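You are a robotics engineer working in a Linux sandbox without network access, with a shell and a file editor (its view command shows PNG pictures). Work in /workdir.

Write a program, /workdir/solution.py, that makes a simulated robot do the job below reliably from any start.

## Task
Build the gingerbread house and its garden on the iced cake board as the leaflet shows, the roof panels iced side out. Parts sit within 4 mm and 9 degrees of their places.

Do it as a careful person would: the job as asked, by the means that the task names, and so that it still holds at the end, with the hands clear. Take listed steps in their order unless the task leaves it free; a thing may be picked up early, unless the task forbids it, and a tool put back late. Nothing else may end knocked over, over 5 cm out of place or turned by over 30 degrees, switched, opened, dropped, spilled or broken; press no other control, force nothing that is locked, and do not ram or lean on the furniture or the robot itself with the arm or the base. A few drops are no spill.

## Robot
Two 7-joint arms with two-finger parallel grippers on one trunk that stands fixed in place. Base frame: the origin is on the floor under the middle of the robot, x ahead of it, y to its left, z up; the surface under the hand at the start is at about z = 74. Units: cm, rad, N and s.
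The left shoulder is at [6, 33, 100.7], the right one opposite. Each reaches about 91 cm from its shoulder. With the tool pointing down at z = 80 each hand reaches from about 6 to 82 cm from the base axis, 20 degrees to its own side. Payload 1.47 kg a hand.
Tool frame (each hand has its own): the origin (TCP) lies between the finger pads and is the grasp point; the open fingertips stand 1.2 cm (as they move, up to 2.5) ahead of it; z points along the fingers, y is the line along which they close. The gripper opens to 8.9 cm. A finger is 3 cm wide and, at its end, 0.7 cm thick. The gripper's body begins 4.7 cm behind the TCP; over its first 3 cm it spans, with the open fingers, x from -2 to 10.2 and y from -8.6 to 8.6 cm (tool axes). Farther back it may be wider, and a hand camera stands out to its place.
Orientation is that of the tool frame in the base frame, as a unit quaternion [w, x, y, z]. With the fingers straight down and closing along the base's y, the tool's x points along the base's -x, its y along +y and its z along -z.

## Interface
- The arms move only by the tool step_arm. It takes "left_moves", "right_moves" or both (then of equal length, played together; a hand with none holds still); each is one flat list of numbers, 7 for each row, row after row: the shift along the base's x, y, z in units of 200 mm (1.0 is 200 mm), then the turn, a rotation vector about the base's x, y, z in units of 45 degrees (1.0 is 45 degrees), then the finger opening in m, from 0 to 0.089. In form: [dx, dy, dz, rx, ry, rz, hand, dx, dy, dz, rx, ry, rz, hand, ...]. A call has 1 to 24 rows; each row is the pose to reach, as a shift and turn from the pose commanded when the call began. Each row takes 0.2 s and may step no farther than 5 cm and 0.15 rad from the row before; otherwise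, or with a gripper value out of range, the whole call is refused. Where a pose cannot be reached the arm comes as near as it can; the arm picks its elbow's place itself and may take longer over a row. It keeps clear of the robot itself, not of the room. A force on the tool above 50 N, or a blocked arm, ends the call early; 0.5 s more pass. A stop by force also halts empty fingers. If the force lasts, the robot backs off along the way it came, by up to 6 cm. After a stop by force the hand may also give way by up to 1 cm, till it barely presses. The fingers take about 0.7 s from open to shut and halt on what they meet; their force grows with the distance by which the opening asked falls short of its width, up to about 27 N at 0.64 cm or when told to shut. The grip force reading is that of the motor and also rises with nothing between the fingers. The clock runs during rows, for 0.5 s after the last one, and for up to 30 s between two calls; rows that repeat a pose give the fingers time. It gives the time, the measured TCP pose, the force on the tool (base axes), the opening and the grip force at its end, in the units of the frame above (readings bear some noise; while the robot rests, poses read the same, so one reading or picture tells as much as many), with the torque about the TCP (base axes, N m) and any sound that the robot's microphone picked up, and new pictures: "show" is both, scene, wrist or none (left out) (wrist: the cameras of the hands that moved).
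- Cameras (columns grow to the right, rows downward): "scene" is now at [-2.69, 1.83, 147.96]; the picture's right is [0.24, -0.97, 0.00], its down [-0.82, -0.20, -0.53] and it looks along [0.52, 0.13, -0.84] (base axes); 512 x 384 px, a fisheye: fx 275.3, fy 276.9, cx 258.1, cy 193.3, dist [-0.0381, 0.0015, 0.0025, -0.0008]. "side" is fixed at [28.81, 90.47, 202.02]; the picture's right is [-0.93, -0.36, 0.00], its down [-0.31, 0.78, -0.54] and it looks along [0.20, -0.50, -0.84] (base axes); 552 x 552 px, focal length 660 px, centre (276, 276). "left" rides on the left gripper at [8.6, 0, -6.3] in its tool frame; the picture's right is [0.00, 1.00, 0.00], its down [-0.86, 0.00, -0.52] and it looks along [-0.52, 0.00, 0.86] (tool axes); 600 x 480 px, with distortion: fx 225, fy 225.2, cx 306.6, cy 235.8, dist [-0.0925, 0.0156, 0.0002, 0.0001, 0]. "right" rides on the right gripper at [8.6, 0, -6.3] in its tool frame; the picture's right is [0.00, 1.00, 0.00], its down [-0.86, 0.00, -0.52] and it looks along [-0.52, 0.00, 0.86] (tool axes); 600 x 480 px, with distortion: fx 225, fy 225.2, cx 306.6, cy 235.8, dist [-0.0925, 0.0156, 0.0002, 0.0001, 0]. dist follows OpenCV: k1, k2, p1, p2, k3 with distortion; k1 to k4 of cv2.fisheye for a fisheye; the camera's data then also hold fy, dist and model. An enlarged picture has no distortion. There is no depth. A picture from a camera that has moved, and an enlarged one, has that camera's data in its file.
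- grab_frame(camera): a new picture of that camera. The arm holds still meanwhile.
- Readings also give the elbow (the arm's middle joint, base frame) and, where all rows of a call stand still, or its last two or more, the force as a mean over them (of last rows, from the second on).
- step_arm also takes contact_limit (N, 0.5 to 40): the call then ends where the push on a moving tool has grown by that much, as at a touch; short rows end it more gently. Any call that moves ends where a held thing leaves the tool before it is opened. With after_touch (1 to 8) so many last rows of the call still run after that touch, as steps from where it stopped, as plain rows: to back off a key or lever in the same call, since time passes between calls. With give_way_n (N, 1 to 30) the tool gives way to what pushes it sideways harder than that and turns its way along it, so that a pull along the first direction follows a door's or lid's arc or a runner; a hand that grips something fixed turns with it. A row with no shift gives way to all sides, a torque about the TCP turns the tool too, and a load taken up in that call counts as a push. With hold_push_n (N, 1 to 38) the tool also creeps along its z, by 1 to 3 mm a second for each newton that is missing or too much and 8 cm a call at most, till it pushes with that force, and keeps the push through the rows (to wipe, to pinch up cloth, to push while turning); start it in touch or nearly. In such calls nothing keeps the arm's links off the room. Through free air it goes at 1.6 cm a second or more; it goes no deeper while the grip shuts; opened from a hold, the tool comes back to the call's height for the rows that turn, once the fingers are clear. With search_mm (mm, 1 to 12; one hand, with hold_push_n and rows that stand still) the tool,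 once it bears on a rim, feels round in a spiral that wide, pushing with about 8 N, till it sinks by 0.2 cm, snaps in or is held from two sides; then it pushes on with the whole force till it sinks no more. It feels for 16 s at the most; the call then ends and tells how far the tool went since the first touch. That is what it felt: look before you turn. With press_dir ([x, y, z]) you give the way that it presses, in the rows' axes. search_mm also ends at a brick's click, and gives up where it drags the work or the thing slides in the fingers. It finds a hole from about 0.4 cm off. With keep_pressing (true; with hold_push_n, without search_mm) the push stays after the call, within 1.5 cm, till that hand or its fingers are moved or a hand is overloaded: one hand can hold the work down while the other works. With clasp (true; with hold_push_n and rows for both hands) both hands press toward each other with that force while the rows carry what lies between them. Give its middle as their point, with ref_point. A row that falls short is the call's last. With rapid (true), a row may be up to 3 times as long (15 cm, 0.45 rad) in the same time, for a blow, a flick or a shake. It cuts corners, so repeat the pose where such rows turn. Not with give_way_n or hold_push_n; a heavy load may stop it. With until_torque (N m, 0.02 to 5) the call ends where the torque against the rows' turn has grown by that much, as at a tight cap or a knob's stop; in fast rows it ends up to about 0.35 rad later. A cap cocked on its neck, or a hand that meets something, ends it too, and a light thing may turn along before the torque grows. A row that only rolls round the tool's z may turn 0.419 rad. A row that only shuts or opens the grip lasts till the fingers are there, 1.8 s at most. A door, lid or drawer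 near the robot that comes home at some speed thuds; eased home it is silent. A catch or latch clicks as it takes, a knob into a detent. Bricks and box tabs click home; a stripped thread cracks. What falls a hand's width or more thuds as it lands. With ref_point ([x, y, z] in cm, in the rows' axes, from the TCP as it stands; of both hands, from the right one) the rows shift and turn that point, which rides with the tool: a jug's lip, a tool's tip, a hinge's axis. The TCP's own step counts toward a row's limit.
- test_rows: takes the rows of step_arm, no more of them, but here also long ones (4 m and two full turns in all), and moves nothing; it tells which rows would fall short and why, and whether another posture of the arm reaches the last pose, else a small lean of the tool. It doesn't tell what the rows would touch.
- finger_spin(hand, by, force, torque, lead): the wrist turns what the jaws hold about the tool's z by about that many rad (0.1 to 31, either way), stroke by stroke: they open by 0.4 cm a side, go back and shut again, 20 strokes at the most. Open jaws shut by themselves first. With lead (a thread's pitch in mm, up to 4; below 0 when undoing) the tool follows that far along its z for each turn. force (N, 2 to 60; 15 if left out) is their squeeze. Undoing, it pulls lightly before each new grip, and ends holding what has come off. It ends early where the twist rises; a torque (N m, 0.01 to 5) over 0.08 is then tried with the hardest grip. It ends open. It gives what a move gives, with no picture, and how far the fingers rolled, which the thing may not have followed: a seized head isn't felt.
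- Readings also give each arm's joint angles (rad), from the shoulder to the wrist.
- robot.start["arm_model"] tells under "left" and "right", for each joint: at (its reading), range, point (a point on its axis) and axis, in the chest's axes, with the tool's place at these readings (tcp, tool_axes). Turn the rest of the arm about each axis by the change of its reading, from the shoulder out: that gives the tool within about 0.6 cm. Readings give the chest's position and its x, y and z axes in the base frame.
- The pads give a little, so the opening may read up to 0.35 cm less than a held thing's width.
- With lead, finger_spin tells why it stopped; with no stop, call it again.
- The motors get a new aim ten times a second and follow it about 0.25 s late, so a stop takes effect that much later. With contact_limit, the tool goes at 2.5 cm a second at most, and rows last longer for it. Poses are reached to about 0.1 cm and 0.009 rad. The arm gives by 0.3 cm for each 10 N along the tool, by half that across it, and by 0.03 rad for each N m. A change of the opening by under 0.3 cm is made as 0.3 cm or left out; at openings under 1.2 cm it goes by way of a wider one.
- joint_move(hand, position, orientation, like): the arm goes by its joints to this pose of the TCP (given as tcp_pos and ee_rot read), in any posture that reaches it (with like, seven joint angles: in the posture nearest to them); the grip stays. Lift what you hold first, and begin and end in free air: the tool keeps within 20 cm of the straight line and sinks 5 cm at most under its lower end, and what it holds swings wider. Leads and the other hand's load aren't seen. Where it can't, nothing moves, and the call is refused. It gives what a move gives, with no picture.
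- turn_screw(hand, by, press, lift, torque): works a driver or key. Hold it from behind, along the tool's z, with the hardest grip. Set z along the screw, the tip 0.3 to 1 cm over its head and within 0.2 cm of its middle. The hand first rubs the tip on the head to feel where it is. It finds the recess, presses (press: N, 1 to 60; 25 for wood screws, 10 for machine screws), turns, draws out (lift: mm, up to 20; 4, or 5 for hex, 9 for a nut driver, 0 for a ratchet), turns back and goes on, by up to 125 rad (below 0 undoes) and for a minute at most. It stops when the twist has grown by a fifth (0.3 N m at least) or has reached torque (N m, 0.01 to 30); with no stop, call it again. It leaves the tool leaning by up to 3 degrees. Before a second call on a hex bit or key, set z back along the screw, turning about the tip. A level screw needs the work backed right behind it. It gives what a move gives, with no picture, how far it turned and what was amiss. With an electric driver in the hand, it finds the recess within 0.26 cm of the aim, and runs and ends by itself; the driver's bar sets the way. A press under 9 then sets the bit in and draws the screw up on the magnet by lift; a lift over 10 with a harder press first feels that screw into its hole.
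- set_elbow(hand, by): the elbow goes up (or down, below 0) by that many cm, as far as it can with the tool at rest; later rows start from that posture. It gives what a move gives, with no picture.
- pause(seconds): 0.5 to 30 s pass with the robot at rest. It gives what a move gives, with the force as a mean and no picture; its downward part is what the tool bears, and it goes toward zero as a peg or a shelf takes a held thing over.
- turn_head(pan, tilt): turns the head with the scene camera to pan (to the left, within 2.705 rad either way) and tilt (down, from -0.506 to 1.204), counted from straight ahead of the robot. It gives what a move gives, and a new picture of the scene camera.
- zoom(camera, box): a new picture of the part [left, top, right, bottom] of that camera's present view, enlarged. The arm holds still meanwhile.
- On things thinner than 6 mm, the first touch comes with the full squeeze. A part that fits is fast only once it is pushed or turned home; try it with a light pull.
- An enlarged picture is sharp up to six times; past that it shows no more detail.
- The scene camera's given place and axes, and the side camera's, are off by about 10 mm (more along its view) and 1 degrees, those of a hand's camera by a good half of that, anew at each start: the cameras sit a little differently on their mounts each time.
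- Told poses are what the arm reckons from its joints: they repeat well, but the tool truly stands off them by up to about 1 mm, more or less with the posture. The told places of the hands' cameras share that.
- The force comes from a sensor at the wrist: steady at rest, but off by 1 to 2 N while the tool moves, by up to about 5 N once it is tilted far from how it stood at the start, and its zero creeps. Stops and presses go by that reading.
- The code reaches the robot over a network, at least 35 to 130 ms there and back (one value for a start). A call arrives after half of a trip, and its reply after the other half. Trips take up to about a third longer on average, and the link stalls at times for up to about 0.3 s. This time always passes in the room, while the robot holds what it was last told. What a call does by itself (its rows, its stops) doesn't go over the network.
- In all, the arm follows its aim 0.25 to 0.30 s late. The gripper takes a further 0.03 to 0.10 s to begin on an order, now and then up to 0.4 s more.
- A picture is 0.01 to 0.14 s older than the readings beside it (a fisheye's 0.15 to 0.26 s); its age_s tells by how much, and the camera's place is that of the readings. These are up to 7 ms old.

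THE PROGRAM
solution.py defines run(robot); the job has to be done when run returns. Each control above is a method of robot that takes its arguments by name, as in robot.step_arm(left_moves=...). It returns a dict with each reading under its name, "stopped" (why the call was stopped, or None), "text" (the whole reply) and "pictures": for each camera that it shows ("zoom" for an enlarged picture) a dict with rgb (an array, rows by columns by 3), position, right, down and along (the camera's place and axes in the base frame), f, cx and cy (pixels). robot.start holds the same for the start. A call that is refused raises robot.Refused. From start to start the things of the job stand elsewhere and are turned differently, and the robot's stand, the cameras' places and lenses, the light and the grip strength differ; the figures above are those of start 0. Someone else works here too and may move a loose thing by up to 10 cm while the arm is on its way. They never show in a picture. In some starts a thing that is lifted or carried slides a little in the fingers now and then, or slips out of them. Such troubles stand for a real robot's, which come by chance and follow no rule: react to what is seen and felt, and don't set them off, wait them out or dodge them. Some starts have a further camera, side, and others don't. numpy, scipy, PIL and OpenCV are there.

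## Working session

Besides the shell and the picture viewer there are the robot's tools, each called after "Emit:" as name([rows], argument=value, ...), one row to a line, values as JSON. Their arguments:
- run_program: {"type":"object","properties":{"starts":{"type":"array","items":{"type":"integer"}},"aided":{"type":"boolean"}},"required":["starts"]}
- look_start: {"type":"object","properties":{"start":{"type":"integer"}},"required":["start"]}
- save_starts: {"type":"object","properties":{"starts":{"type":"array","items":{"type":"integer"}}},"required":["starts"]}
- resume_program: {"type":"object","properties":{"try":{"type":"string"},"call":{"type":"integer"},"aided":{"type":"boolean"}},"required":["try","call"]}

Start 0 reads:
t: 0.0
left_tcp_pos: [44.2, 29.94, 103.19]
left_ee_rot: [0.0, -0.001, 1.0, 0.0]
left_contact_force: [0.0, 0.0, 0.0]
left_moment: [0.0, 0.0, 0.0]
left_opening: 8.87
left_grasp_force: 0.1
left_joint angles: [1.237, -0.604, -0.909, 2.155, -0.471, 1.407, -2.632]
left_elbow: [5.3, 47.61, 126.68]
right_tcp_pos: [43.8, -14.94, 101.95]
right_ee_rot: [0.0, -0.001, 1.0, 0.0]
right_contact_force: [0.0, 0.0, 0.0]
right_moment: [0.0, 0.0, 0.0]
right_opening: 8.87
right_grasp_force: 0.1
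right_joint angles: [1.454, -0.335, -0.888, 2.093, -0.269, 1.274, -2.468]
right_elbow: [9.31, -39.91, 129.49]
chest position: [-0.01, 0.01, 100.7]
chest axes: [[1.0, 0.0004, 0.0], [-0.0004, 1.0, 0.0], [0.0, 0.0, 1.0]]
head pan, tilt: [0.239, 1.007]
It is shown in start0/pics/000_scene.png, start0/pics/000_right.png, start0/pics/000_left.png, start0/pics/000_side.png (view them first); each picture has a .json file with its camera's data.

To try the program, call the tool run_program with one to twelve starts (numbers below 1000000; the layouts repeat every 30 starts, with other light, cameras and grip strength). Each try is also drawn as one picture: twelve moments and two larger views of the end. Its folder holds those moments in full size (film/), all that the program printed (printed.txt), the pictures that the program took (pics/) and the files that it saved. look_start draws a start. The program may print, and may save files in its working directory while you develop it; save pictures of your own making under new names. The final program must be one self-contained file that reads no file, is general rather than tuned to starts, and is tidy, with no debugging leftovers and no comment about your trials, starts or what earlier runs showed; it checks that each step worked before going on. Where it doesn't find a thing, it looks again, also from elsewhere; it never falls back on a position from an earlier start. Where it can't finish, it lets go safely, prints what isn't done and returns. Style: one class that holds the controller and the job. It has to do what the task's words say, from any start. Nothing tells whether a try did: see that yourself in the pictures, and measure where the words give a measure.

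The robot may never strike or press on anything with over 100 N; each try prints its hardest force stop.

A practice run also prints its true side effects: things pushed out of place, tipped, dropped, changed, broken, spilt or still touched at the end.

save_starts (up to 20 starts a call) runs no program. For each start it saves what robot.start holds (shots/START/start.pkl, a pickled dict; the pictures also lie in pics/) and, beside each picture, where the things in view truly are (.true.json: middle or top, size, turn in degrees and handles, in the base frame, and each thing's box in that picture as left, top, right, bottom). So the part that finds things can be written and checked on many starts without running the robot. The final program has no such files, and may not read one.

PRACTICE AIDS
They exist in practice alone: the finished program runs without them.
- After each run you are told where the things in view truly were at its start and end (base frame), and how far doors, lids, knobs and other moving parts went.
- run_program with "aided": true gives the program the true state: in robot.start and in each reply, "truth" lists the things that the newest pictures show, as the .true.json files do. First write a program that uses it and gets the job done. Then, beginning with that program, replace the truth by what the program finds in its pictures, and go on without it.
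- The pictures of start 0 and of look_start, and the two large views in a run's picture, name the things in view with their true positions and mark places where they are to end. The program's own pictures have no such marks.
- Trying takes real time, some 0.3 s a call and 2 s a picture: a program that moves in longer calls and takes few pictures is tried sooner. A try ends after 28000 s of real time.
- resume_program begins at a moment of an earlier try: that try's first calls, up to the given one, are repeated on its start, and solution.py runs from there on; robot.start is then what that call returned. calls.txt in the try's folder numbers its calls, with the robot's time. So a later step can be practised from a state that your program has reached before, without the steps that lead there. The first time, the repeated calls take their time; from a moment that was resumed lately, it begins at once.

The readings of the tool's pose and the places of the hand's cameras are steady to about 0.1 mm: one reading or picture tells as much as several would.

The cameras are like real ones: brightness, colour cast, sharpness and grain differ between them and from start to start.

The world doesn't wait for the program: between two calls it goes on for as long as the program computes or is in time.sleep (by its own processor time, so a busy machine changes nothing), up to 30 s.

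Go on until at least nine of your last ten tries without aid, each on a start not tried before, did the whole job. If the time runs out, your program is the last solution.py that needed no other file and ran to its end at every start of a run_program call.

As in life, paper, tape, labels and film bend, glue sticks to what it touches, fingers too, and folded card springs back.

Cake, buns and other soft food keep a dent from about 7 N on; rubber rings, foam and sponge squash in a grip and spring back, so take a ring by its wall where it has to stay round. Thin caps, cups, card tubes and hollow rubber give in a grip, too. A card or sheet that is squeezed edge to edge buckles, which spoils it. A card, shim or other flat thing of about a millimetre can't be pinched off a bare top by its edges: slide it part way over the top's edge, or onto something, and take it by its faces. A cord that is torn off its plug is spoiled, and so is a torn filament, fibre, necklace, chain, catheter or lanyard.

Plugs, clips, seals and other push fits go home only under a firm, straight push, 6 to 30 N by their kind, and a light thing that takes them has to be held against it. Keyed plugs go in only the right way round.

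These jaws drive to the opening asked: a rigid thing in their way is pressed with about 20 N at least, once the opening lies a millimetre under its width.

```bash
cd /workdir && ls -laR . | head -50 && cat start0/pics/*.json && nproc && free -g && python3 -c "import numpy, scipy, cv2, PIL, sys; print(sys.version, numpy.__version__, scipy.__version__, cv2.__version__, PIL.__version__)"
```

```text
.:
total 16
drwxr-xr-x  4 agent agent 4096 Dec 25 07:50 .
drwxr-xr-x 22 root  root  4096 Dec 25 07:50 ..
drwxr-xr-x  2 agent agent 4096 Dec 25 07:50 pics
drwxr-xr-x  3 agent agent 4096 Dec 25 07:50 start0

./pics:
total 8
drwxr-xr-x 2 agent agent 4096 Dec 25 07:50 .
drwxr-xr-x 4 agent agent 4096 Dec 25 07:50 ..

./start0:
total 12
drwxr-xr-x 3 agent agent 4096 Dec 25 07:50 .
drwxr-xr-x 4 agent agent 4096 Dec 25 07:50 ..
drwxr-xr-x 2 agent agent 4096 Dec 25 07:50 pics

./start0/pics:
total 1552
drwxr-xr-x 2 agent agent   4096 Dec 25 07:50 .
drwxr-xr-x 3 agent agent   4096 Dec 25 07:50 ..
-rw-r--r-- 1 agent agent    270 Jan  1  1970 000_left.json
-rw-r--r-- 1 agent agent 407056 Jan  1  1970 000_left.png
-rw-r--r-- 1 agent agent    268 Jan  1  1970 000_right.json
-rw-r--r-- 1 agent agent 325597 Jan  1  1970 000_right.png
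-rw-r--r-- 1 agent agent    272 Jan  1  1970 000_scene.json
-rw-r--r-- 1 agent agent 304432 Jan  1  1970 000_scene.png
-rw-r--r-- 1 agent agent    197 Jan  1  1970 000_side.json
-rw-r--r-- 1 agent agent 516225 Jan  1  1970 000_side.png
{"position": [35.51, 30.0, 109.51], "right": [0.0002, 1.0, 0.0007], "down": [0.8558, -0.0004, 0.5174], "along": [0.5174, 0.0005, -0.8558], "f": 225.0, "cx": 306.6, "cy": 235.8, "fy": 225.2, "dist": [-0.0925, 0.0156, 0.0002, 0.0001, 0], "model": "radial", "age_s": 0.031}{"position": [35.14, -15.01, 108.2], "right": [-0.0, 1.0, 0.0014], "down": [0.8559, -0.0006, 0.5171], "along": [0.5171, 0.0012, -0.8559], "f": 225.0, "cx": 306.6, "cy": 235.8, "fy": 225.2, "dist": [-0.0925, 0.0156, 0.0002, 0.0001, 0], "model": "radial", "age_s": 0.04}{"position": [-2.69, 1.83, 147.96], "right": [0.2373, -0.9714, 0.0], "down": [-0.8208, -0.2005, -0.5349], "along": [0.5196, 0.1269, -0.8449], "f": 275.3, "cx": 258.1, "cy": 193.3, "fy": 276.9, "dist": [-0.0381, 0.0015, 0.0025, -0.0008], "model": "fisheye", "age_s": 0.227}{"position": [28.81, 90.47, 202.02], "right": [-0.9311, -0.3647, 0.0], "down": [-0.3065, 0.7824, -0.5422], "along": [0.1978, -0.5048, -0.8403], "f": 659.8, "cx": 276.0, "cy": 276.0, "age_s": 0.101}2
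               total        used        free      shared  buff/cache   available
Mem:               3           0           3           0           0           3
Swap:              0           0           0
3.13.15 (main, Aug  5 2026, 12:25:43) [GCC 15.3.0] 2.3.5 1.16.1 4.12.0 12.3.0
```

View /workdir/start0/pics/000_scene.png

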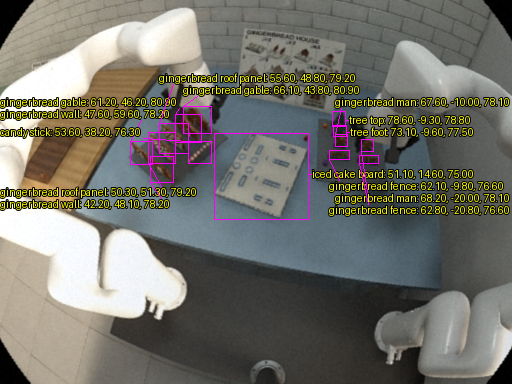

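View /workdir/start0/pics/000_right.png

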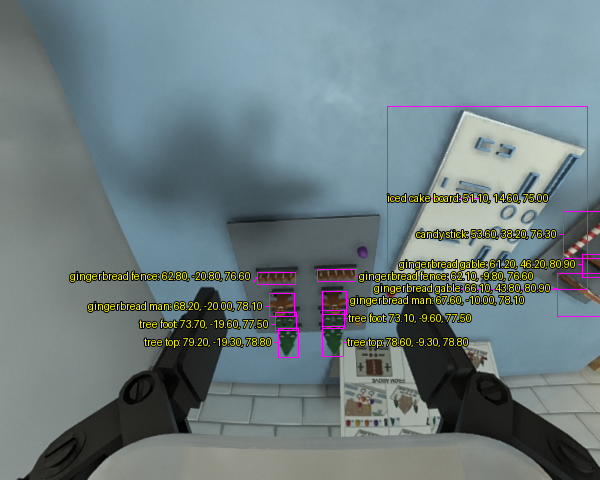

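View /workdir/start0/pics/000_left.png

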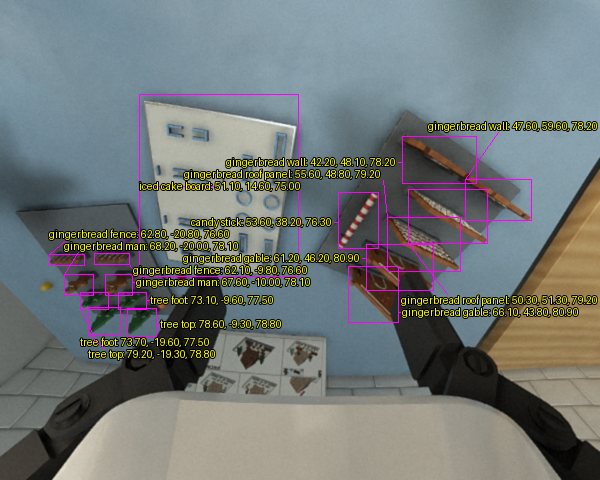

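View /workdir/start0/pics/000_side.png

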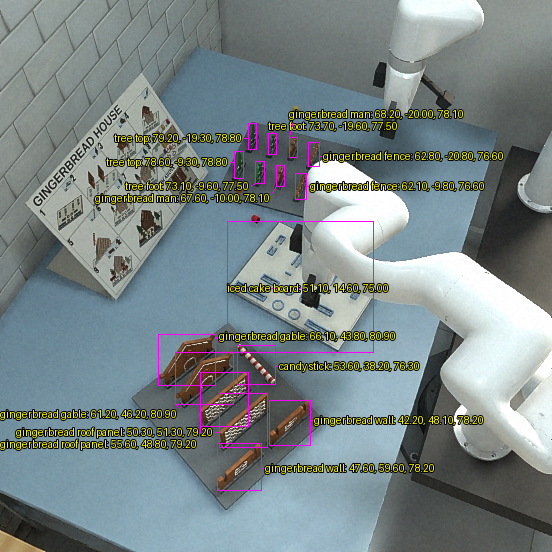

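Emit:
save_starts(starts=[0,1,2,3,4,5,6,7,8,9])

```text
shots/0: start.pkl, pics/000_scene.true.json, pics/000_right.true.json, pics/000_left.true.json, pics/000_side.true.json
shots/1: start.pkl, pics/000_scene.true.json, pics/000_right.true.json, pics/000_left.true.json, pics/000_side.true.json
shots/2: start.pkl, pics/000_scene.true.json, pics/000_right.true.json, pics/000_left.true.json, pics/000_side.true.json
shots/3: start.pkl, pics/000_scene.true.json, pics/000_right.true.json, pics/000_left.true.json, pics/000_side.true.json
shots/4: start.pkl, pics/000_scene.true.json, pics/000_right.true.json, pics/000_left.true.json, pics/000_side.true.json
shots/5: start.pkl, pics/000_scene.true.json, pics/000_right.true.json, pics/000_left.true.json, pics/000_side.true.json
shots/6: start.pkl, pics/000_scene.true.json, pics/000_right.true.json, pics/000_left.true.json, pics/000_side.true.json
shots/7: start.pkl, pics/000_scene.true.json, pics/000_right.true.json, pics/000_left.true.json, pics/000_side.true.json
shots/8: start.pkl, pics/000_scene.true.json, pics/000_right.true.json, pics/000_left.true.json, pics/000_side.true.json
shots/9: start.pkl, pics/000_scene.true.json, pics/000_right.true.json, pics/000_left.true.json, pics/000_side.true.json
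```

```bash
cd /workdir && cat > solution.py <<'EOF'
import numpy as np, cv2, pickle
def run(robot):
    print(robot.start.keys())
    print(robot.start['text'])
    print(robot.start.get('truth'))
    print(robot.start['arm_model'])
    print([a for a in dir(robot)])
    def z(cam, box, name):
        r = robot.zoom(camera=cam, box=box)
        p = r['pictures']['zoom']
        print(name, {k:(v.shape if k=='rgb' else v) for k,v in p.items()})
        cv2.imwrite(name+'.png', p['rgb'][:,:,::-1])
    z('scene',[235,20,355,115],'leaf_scene')
    z('side',[20,70,220,300],'leaf_side')
    z('left',[130,85,310,290],'board')
    z('left',[310,100,540,330],'rack')
    z('right',[220,210,390,370],'rack2')
EOF
```

```text
(no output)
```

Emit:
run_program(starts=[0], aided=true)

```text
start 0: the program ran to its end; ended at 1 s after 5 calls; force stops 0; side effects: none; picture: runs/002_start0/film.png
truly, at the start (base frame, cm): iced cake board middle [51.1, 14.6, 75.0], turned 170.0 degrees; gingerbread wall middle [47.6, 59.6, 78.2], turned -115.0 degrees; gingerbread gable middle [61.2, 46.2, 80.9], turned -115.0 degrees; gingerbread roof panel middle [50.3, 51.3, 79.2], turned -115.0 degrees; tree foot middle [73.1, -9.6, 77.5], turned -86.0 degrees; tree top middle [78.6, -9.3, 78.8], turned -86.0 degrees; gingerbread man middle [67.6, -10.0, 78.1], turned -86.0 degrees; gingerbread fence middle [62.1, -9.8, 76.6], turned -86.0 degrees; gingerbread wall middle [42.2, 48.1, 78.2], turned -115.0 degrees; gingerbread gable middle [66.1, 43.8, 80.9], turned -115.0 degrees; gingerbread roof panel middle [55.6, 48.8, 79.2], turned -115.0 degrees; tree foot middle [73.7, -19.6, 77.5], turned -86.0 degrees; tree top middle [79.2, -19.3, 78.8], turned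 -86.0 degrees; gingerbread man middle [68.2, -20.0, 78.1], turned -86.0 degrees; gingerbread fence middle [62.8, -20.8, 76.6], turned -86.0 degrees; candy stick middle [53.6, 38.2, 76.3], turned -25.0 degrees
truly, at the end (base frame, cm): iced cake board middle [51.1, 14.6, 75.0], turned 170.0 degrees; gingerbread wall middle [47.6, 59.6, 78.2], turned -115.0 degrees; gingerbread gable middle [61.2, 46.2, 80.9], turned -115.0 degrees; gingerbread roof panel middle [50.3, 51.3, 79.2], turned -115.0 degrees; tree foot middle [73.1, -9.6, 77.5], turned -86.0 degrees; tree top middle [78.6, -9.3, 78.8], turned -86.0 degrees; gingerbread man middle [67.6, -10.0, 78.1], turned -86.0 degrees; gingerbread fence middle [62.1, -9.8, 76.6], turned -86.0 degrees; gingerbread wall middle [42.2, 48.1, 78.2], turned -115.0 degrees; gingerbread gable middle [66.1, 43.8, 80.9], turned -115.0 degrees; gingerbread roof panel middle [55.6, 48.8, 79.2], turned -115.0 degrees; tree foot middle [73.7, -19.6, 77.5], turned -86.0 degrees; tree top middle [79.2, -19.3, 78.8], turned -86.0 degrees; gingerbread man middle [68.2, -20.0, 78.1], turned -86.0 degrees; gingerbread fence middle [62.8, -20.8, 76.6], turned -86.0 degrees; candy stick middle [53.6, 38.2, 76.3], turned -25.0 degrees
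, 2.09335, -0.26913, 1.27444, -2.46737], 'range': [[-3.05433, 3.05433], [-2.02458, 2.05949], [-3.05433, 3.05433], [-0.05236, 3.15905], [-3.05433, 3.05433], [-1.65806, 3.10669], [-3.05433, 3.05433]], 'point': [[6.0, -33.0, 0.0], [6.0, -33.0, 0.0], [4.88, -42.56, 27.67], [9.29, -39.93, 28.76], [37.86, -19.7, 25.92], [37.86, -19.7, 25.92], [43.79, -14.94, 16.22]], 'axis': [[0.0, 0.0, 1.0], [-0.9932, 0.1161, 0.0], [-0.0381, -0.3263, 0.9445], [-0.5418, 0.801, 0.2548], [0.7467, 0.5979, -0.2916], [-0.6249, 0.7807, 0.0005], [0.0, 0.0006, -1.0]], 'slides': [False, False, False, False, False, False, False], 'tcp': [43.79, -14.94, 1.24], 'tool_axes': [[-1.0, -0.0009, 0.0], [-0.0009, 1.0, 0.0006], [0.0, 0.0006, -1.0]]}}
['Refused', '__class__', '__delattr__', '__dict__', '__dir__', '__doc__', '__eq__', '__firstlineno__', '__format__', '__ge__', '__getattr__', '__getattribute__', '__getstate__', '__gt__', '__hash__', '__init__', '__init_subclass__', '__le__', '__lt__', '__module__', '__ne__', '__new__', '__reduce__', '__reduce_ex__', '__repr__', '__setattr__', '__sizeof__', '__static_attributes__', '__str__', '__subclasshook__', '__weakref__', '_answer', '_n', 'start']
leaf_scene {'position': array([ -2.69,   1.83, 147.96]), 'right': array([ 0.2369, -0.9715,  0.    ]), 'down': array([-0.8209, -0.2001, -0.5349]), 'along': array([ 0.5197,  0.1267, -0.8449]), 'f': 947.3, 'cx': 94.0, 'cy': 765.7, 'age_s': 0.214, 'rgb': (512, 512, 3)}
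leaf_side {'position': array([ 28.81,  90.47, 202.02]), 'right': array([-0.9311, -0.3647,  0.    ]), 'down': array([-0.3065,  0.7824, -0.5422]), 'along': array([ 0.1978, -0.5048, -0.8403]), 'f': 1583.6, 'cx': 650.4, 'cy': 494.4, 'age_s': 0.11, 'rgb': (552, 552, 3)}
board {'position': array([ 35.52,  29.98, 109.51]), 'right': array([7.e-04, 1.e+00, 7.e-04]), 'down': array([ 0.8558, -0.0009,  0.5175]), 'along': array([ 5.175e-01,  3.000e-04, -8.558e-01]), 'f': 480.5, 'cx': 504.4, 'cy': 355.4, 'age_s': 0.04, 'rgb': (479, 600, 3)}
rack {'position': array([ 35.52,  29.98, 109.51]), 'right': array([7.e-04, 1.e+00, 7.e-04]), 'down': array([ 0.8558, -0.0009,  0.5174]), 'along': array([ 5.174e-01,  3.000e-04, -8.558e-01]), 'f': 415.7, 'cx': 52.3, 'cy': 284.2, 'age_s': 0.03, 'rgb': (479, 600, 3)}
rack2 {'position': array([ 35.13, -15.02, 108.19]), 'right': array([1.0e-04, 1.0e+00, 1.5e-03]), 'down': array([ 0.856 , -0.0009,  0.517 ]), 'along': array([ 0.517 ,  0.0012, -0.856 ]), 'f': 646.0, 'cx': 304.9, 'cy': 75.1, 'age_s': 0.028, 'rgb': (479, 600, 3)}
```

```bash
cd /workdir && ls -R runs | head -60; cat runs/002_start0/printed.txt | cut -c1-6000; cat shots/0/pics/000_side.true.json
```

```text
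runs:
002_start0

runs/002_start0:
board.png
calls.txt
film
film.png
leaf_scene.png
leaf_side.png
pics
printed.txt
rack.png
rack2.png
solution.py

runs/002_start0/film:
00_0s.png
01_0s.png
02_0s.png
03_0s.png
04_0s.png
05_0s.png
06_1s.png
07_1s.png
08_1s.png
09_1s.png
10_1s.png
11_1s.png

runs/002_start0/pics:
000_left.json
000_left.png
000_right.json
000_right.png
000_scene.json
000_scene.png
000_side.json
000_side.png
001_zoom.json
001_zoom.png
002_zoom.json
002_zoom.png
003_zoom.json
003_zoom.png
004_zoom.json
004_zoom.png
005_zoom.json
005_zoom.png
dict_keys(['stopped', 'text', 't', 'left_tcp_pos', 'left_ee_rot', 'left_contact_force', 'left_moment', 'left_opening', 'left_grasp_force', 'left_joint angles', 'left_elbow', 'right_tcp_pos', 'right_ee_rot', 'right_contact_force', 'right_moment', 'right_opening', 'right_grasp_force', 'right_joint angles', 'right_elbow', 'chest position', 'chest axes', 'head pan, tilt', 'truth', 'pictures', 'arm_model'])
t: 0.0
left_tcp_pos: [44.2, 29.94, 103.19]
left_ee_rot: [0.0, -0.001, 1.0, 0.0]
left_contact_force: [0.0, 0.0, 0.0]
left_moment: [0.0, 0.0, 0.0]
left_opening: 8.87
left_grasp_force: 0.1
left_joint angles: [1.237, -0.604, -0.909, 2.155, -0.471, 1.407, -2.632]
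left_elbow: [5.3, 47.61, 126.68]
right_tcp_pos: [43.8, -14.94, 101.95]
right_ee_rot: [0.0, -0.001, 1.0, 0.0]
right_contact_force: [0.0, 0.0, 0.0]
right_moment: [0.0, 0.0, 0.0]
right_opening: 8.87
right_grasp_force: 0.1
right_joint angles: [1.454, -0.335, -0.888, 2.093, -0.269, 1.274, -2.468]
right_elbow: [9.31, -39.91, 129.49]
chest position: [-0.01, 0.01, 100.7]
chest axes: [[1.0, 0.0004, 0.0], [-0.0004, 1.0, 0.0], [0.0, 0.0, 1.0]]
head pan, tilt: [0.239, 1.007]
[{'name': 'iced cake board', 'centre': [51.1, 14.6, 75.0], 'size': [29.0, 22.4, 2.1], 'yaw': 170.0, 'tilt': 0, 'foot_top_z': [74.0, 76.1]}, {'name': 'gingerbread wall', 'centre': [47.6, 59.6, 78.2], 'size': [10.0, 0.7, 6.4], 'yaw': -115.0, 'tilt': 0, 'foot_top_z': [75.0, 81.4]}, {'name': 'gingerbread gable', 'centre': [61.2, 46.2, 80.9], 'size': [14.4, 0.7, 11.8], 'yaw': -115.0, 'tilt': 0, 'foot_top_z': [75.0, 86.8]}, {'name': 'gingerbread roof panel', 'centre': [50.3, 51.3, 79.2], 'size': [11.5, 0.7, 8.4], 'yaw': -115.0, 'tilt': 0, 'foot_top_z': [75.0, 83.4]}, {'name': 'tree foot', 'centre': [73.1, -9.6, 77.5], 'size': [5.2, 0.7, 5.0], 'yaw': -86.0, 'tilt': 0, 'foot_top_z': [75.0, 80.0]}, {'name': 'tree top', 'centre': [78.6, -9.3, 78.8], 'size': [5.2, 0.7, 7.6], 'yaw': -86.0, 'tilt': 0, 'foot_top_z': [75.0, 82.6]}, {'name': 'gingerbread man', 'centre': [67.6, -10.0, 78.1], 'size': [4.6, 0.7, 6.2], 'yaw': -86.0, 'tilt': 0, 'foot_top_z': [75.0, 81.1]}, {'name': 'gingerbread fence', 'centre': [62.1, -9.8, 76.6], 'size': [7.0, 0.7, 3.3], 'yaw': -86.0, 'tilt': 0, 'foot_top_z': [75.0, 78.3]}, {'name': 'gingerbread wall', 'centre': [42.2, 48.1, 78.2], 'size': [10.0, 0.7, 6.4], 'yaw': -115.0, 'tilt': 0, 'foot_top_z': [75.0, 81.4]}, {'name': 'gingerbread gable', 'centre': [66.1, 43.8, 80.9], 'size': [14.4, 0.7, 11.8],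 'yaw': -115.0, 'tilt': 0, 'foot_top_z': [75.0, 86.8]}, {'name': 'gingerbread roof panel', 'centre': [55.6, 48.8, 79.2], 'size': [11.5, 0.7, 8.4], 'yaw': -115.0, 'tilt': 0, 'foot_top_z': [75.0, 83.4]}, {'name': 'tree foot', 'centre': [73.7, -19.6, 77.5], 'size': [5.2, 0.7, 5.0], 'yaw': -86.0, 'tilt': 0, 'foot_top_z': [75.0, 80.0]}, {'name': 'tree top', 'centre': [79.2, -19.3, 78.8], 'size': [5.2, 0.7, 7.6], 'yaw': -86.0, 'tilt': 0, 'foot_top_z': [75.0, 82.6]}, {'name': 'gingerbread man', 'centre': [68.2, -20.0, 78.1], 'size': [4.6, 0.7, 6.2], 'yaw': -86.0, 'tilt': 0, 'foot_top_z': [75.0, 81.1]}, {'name': 'gingerbread fence', 'centre': [62.8, -20.8, 76.6], 'size': [7.0, 0.7, 3.3], 'yaw': -86.0, 'tilt': 0, 'foot_top_z': [75.0, 78.3]}, {'name': 'candy stick', 'centre': [53.6, 38.2, 76.3], 'size': [11.0, 1.1, 1.1], 'yaw': -25.0, 'tilt': 9, 'foot_top_z': [75.7, 77.0]}]
{'left': {'at': [1.23831, -0.60371, -0.90862, 2.15548, -0.47106, 1.40621, -2.63231], 'range': [[-3.05433, 3.05433], [-2.02458, 2.05949], [-3.05433, 3.05433], [-0.05236, 3.15905], [-3.05433, 3.05433], [-1.65806, 3.10669], [-3.05433, 3.05433]], 'point': [[6.0, 33.0, 0.0], [6.0, 33.0, 0.0], [0.57, 48.72, 24.12], [5.35, 47.56, 25.95], [37.56, 33.63, 27.17], [37.56, 33.63, 27.17], [44.2, 29.92, 17.47]], 'axis': [[0.0, 0.0, -1.0], [0.9452, 0.3264, 0.0], [0.1853, -0.5366, -0.8233], [0.3692, 0.8144, -0.4477], [-0.8617, 0.4804, 0.1634], [0.487, 0.8734, 0.0], [-0.0004, 0.0002, 1.0]], 'slides': [False, False, False, False, False, False, False], 'tcp': [44.21, 29.92, 2.49], 'tool_axes': [[-1.0, -0.0006, -0.0004], [-0.0006, 1.0, -0.0002], [0.0004, -0.0002, -1.0]]}, 'right': {'at': [1.45438, -0.33475, -0.88785, 2.09335, -0.26913, 1.27444, -2.46737], 'range': [[-3.05433, 3.05433], [-2.02458, 2.05949], [-3.05433, 3.05433], [-0.05236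, 3.15905], [-3.05433, 3.05433], [-1.65806, 3.10669], [-3.05433, 3.05433]], 'point': [[6.0, -33.0, 0.0], [6.0, -33.0, 0.0], [4.88, -42.56, 27.67], [9.29, -39.93, 28.76], [37.86, -19.7, 25.92], [37.86, -19.7, 25.92], [43.79, -14.94, 16.22]], 'axis': [[0.0, 0.0, 1.0], [-0.9932, 0.1161, 0.0], [-0.0381, -0.3263, 0.9445], [-0.5418, 0.801, 0.2548], [0.7467, 0.5979, -0.2916], [-0.6249, 0.7807, 0.0005], [0.0, 0.0006, -1.0]], 'slides': [False, False, False, False, False, False, False], 'tcp': [43.79, -14.94, 1.24], 'tool_axes': [[-1.0, -0.0009, 0.0], [-0.0009, 1.0, 0.0006], [0.0, 0.0006, -1.0]]}}
['Refused', '__class__', '__delattr__', '__dict__', '__dir__', '__doc__', '__eq__', '__firstlineno__', '__format__', '__ge__', '__getattr__', '__getattribute__', '__getstate__', '__gt__', '__hash__', '__init__', '__init_subclass__', '__le__', '__lt__', '__module__', '__ne__', '__new__', '__reduce__', '__reduce_ex__', '__repr__', '__setattr__', '__sizeof__', '__static_attributes__', '__str__', '__subclasshook__', '__weakref__', '_answer', '_n', 'start']
leaf_scene {'position': array([ -2.69,   1.83, 147.96]), 'right': array([ 0.2369, -0.9715,  0.    ]), 'down': array([-0.8209, -0.2001, -0.5349]), 'along': array([ 0.5197,  0.1267, -0.8449]), 'f': 947.3, 'cx': 94.0, 'cy': 765.7, 'age_s': 0.214, 'rgb': (512, 512, 3)}
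leaf_side {'position': array([ 28.81,  90.47, 202.02]), 'right': array([-0.9311, -0.3647,  0.    ]), 'down': array([-0.3065,  0.7824, -0.5422]), 'along': array([ 0.1978, -0.5048, -0.8403]), 'f': 1583.6, 'cx': 650.4, 'cy': 494.4, 'age_s': 0.11, 'rgb': (552, 552, 3)}
board {'position': array([ 35.52,  29.98, 109.51]), 'right': array([7.e-04, 1.e+00, 7.e-04]), 'down': array([ 0.8558, -0.0009,  0.5175]), 'along': array([ 5.175e-01,  3.000e-04, -8.558e-01]), 'f': 480.5, 'cx': 504.4, 'cy': 355.4, 'age_s': 0.04, 'rgb': (479, 600, 3)}
rack {'position': array([ 35.52,  29.98, 109.51]), 'right': array([7.e-04, 1.e+00, 7.e-04]), 'down': array([ 0.8558, -0.0009,  0.5174]), 'along': array([ 5.174e-01,  3.000e-04, -8.558e-01]), 'f': 415.7, 'cx': 52.3, 'cy': 284.2, 'age_s': 0.03, 'rgb': (479, 600, 3)}
rack2 {'position': array([ 35.13, -15.02, 108.19]), 'right': array([1.0e-04, 1.0e+00, 1.5e-03]), 'down': array([ 0.856 , -0.0009,  0.517 ]), 'along': array([ 0.517 ,  0.0012, -0.856 ]), 'f': 646.0, 'cx': 304.9, 'cy': 75.1, 'age_s': 0.028, 'rgb': (479, 600, 3)}
{"time_s": 0.0, "things": [{"name": "iced cake board", "centre": [51.1, 14.6, 75.0], "size": [29.0, 22.4, 2.1], "yaw": 170.0, "tilt": 0, "foot_top_z": [74.0, 76.1], "box": [227, 221, 373, 352]}, {"name": "gingerbread wall", "centre": [47.6, 59.6, 78.2], "size": [10.0, 0.7, 6.4], "yaw": -115.0, "tilt": 0, "foot_top_z": [75.0, 81.4], "box": [217, 443, 261, 490]}, {"name": "gingerbread gable", "centre": [61.2, 46.2, 80.9], "size": [14.4, 0.7, 11.8], "yaw": -115.0, "tilt": 0, "foot_top_z": [75.0, 86.8], "box": [175, 352, 233, 404]}, {"name": "gingerbread roof panel", "centre": [50.3, 51.3, 79.2], "size": [11.5, 0.7, 8.4], "yaw": -115.0, "tilt": 0, "foot_top_z": [75.0, 83.4], "box": [219, 393, 267, 447]}, {"name": "tree foot", "centre":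 [73.1, -9.6, 77.5], "size": [5.2, 0.7, 5.0], "yaw": -86.0, "tilt": 0, "foot_top_z": [75.0, 80.0], "box": [255, 161, 264, 183]}, {"name": "tree top", "centre": [78.6, -9.3, 78.8], "size": [5.2, 0.7, 7.6], "yaw": -86.0, "tilt": 0, "foot_top_z": [75.0, 82.6], "box": [234, 151, 243, 178]}, {"name": "gingerbread man", "centre": [67.6, -10.0, 78.1], "size": [4.6, 0.7, 6.2], "yaw": -86.0, "tilt": 0, "foot_top_z": [75.0, 81.1], "box": [276, 165, 284, 186]}, {"name": "gingerbread fence", "centre": [62.1, -9.8, 76.6], "size": [7.0, 0.7, 3.3], "yaw": -86.0, "tilt": 0, "foot_top_z": [75.0, 78.3], "box": [295, 173, 306, 199]}, {"name": "gingerbread wall", "centre": [42.2, 48.1, 78.2], "size": [10.0, 0.7, 6.4], "yaw": -115.0, "tilt": 0, "foot_top_z": [75.0, 81.4], "box": [269, 400, 310, 445]}, {"name": "gingerbread gable", "centre": [66.1, 43.8, 80.9], "size": [14.4, 0.7, 11.8], "yaw": -115.0, "tilt": 0, "foot_top_z": [75.0, 86.8], "box": [158, 334, 215, 385]}, {"name": "gingerbread roof panel", "centre": [55.6, 48.8, 79.2], "size": [11.5, 0.7, 8.4], "yaw": -115.0, "tilt": 0, "foot_top_z": [75.0, 83.4], "box": [200, 372, 248, 426]}, {"name": "tree foot", "centre": [73.7, -19.6, 77.5], "size": [5.2, 0.7, 5.0], "yaw": -86.0, "tilt": 0, "foot_top_z": [75.0, 80.0], "box": [268, 133, 276, 154]}, {"name": "tree top", "centre": [79.2, -19.3, 78.8], "size": [5.2, 0.7, 7.6], "yaw": -86.0, "tilt": 0, "foot_top_z": [75.0, 82.6], "box": [248, 123, 256, 149]}, {"name": "gingerbread man", "centre": [68.2, -20.0, 78.1], "size": [4.6, 0.7, 6.2], "yaw": -86.0, "tilt": 0, "foot_top_z": [75.0, 81.1], "box": [289, 137, 297, 157]}, {"name": "gingerbread fence", "centre": [62.8, -20.8, 76.6], "size": [7.0, 0.7, 3.3], "yaw": -86.0, "tilt": 0, "foot_top_z": [75.0, 78.3], "box": [308, 142, 319, 166]}, {"name":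 "candy stick", "centre": [53.6, 38.2, 76.3], "size": [11.0, 1.1, 1.1], "yaw": -25.0, "tilt": 9, "foot_top_z": [75.7, 77.0], "box": [237, 345, 275, 384]}]}
```

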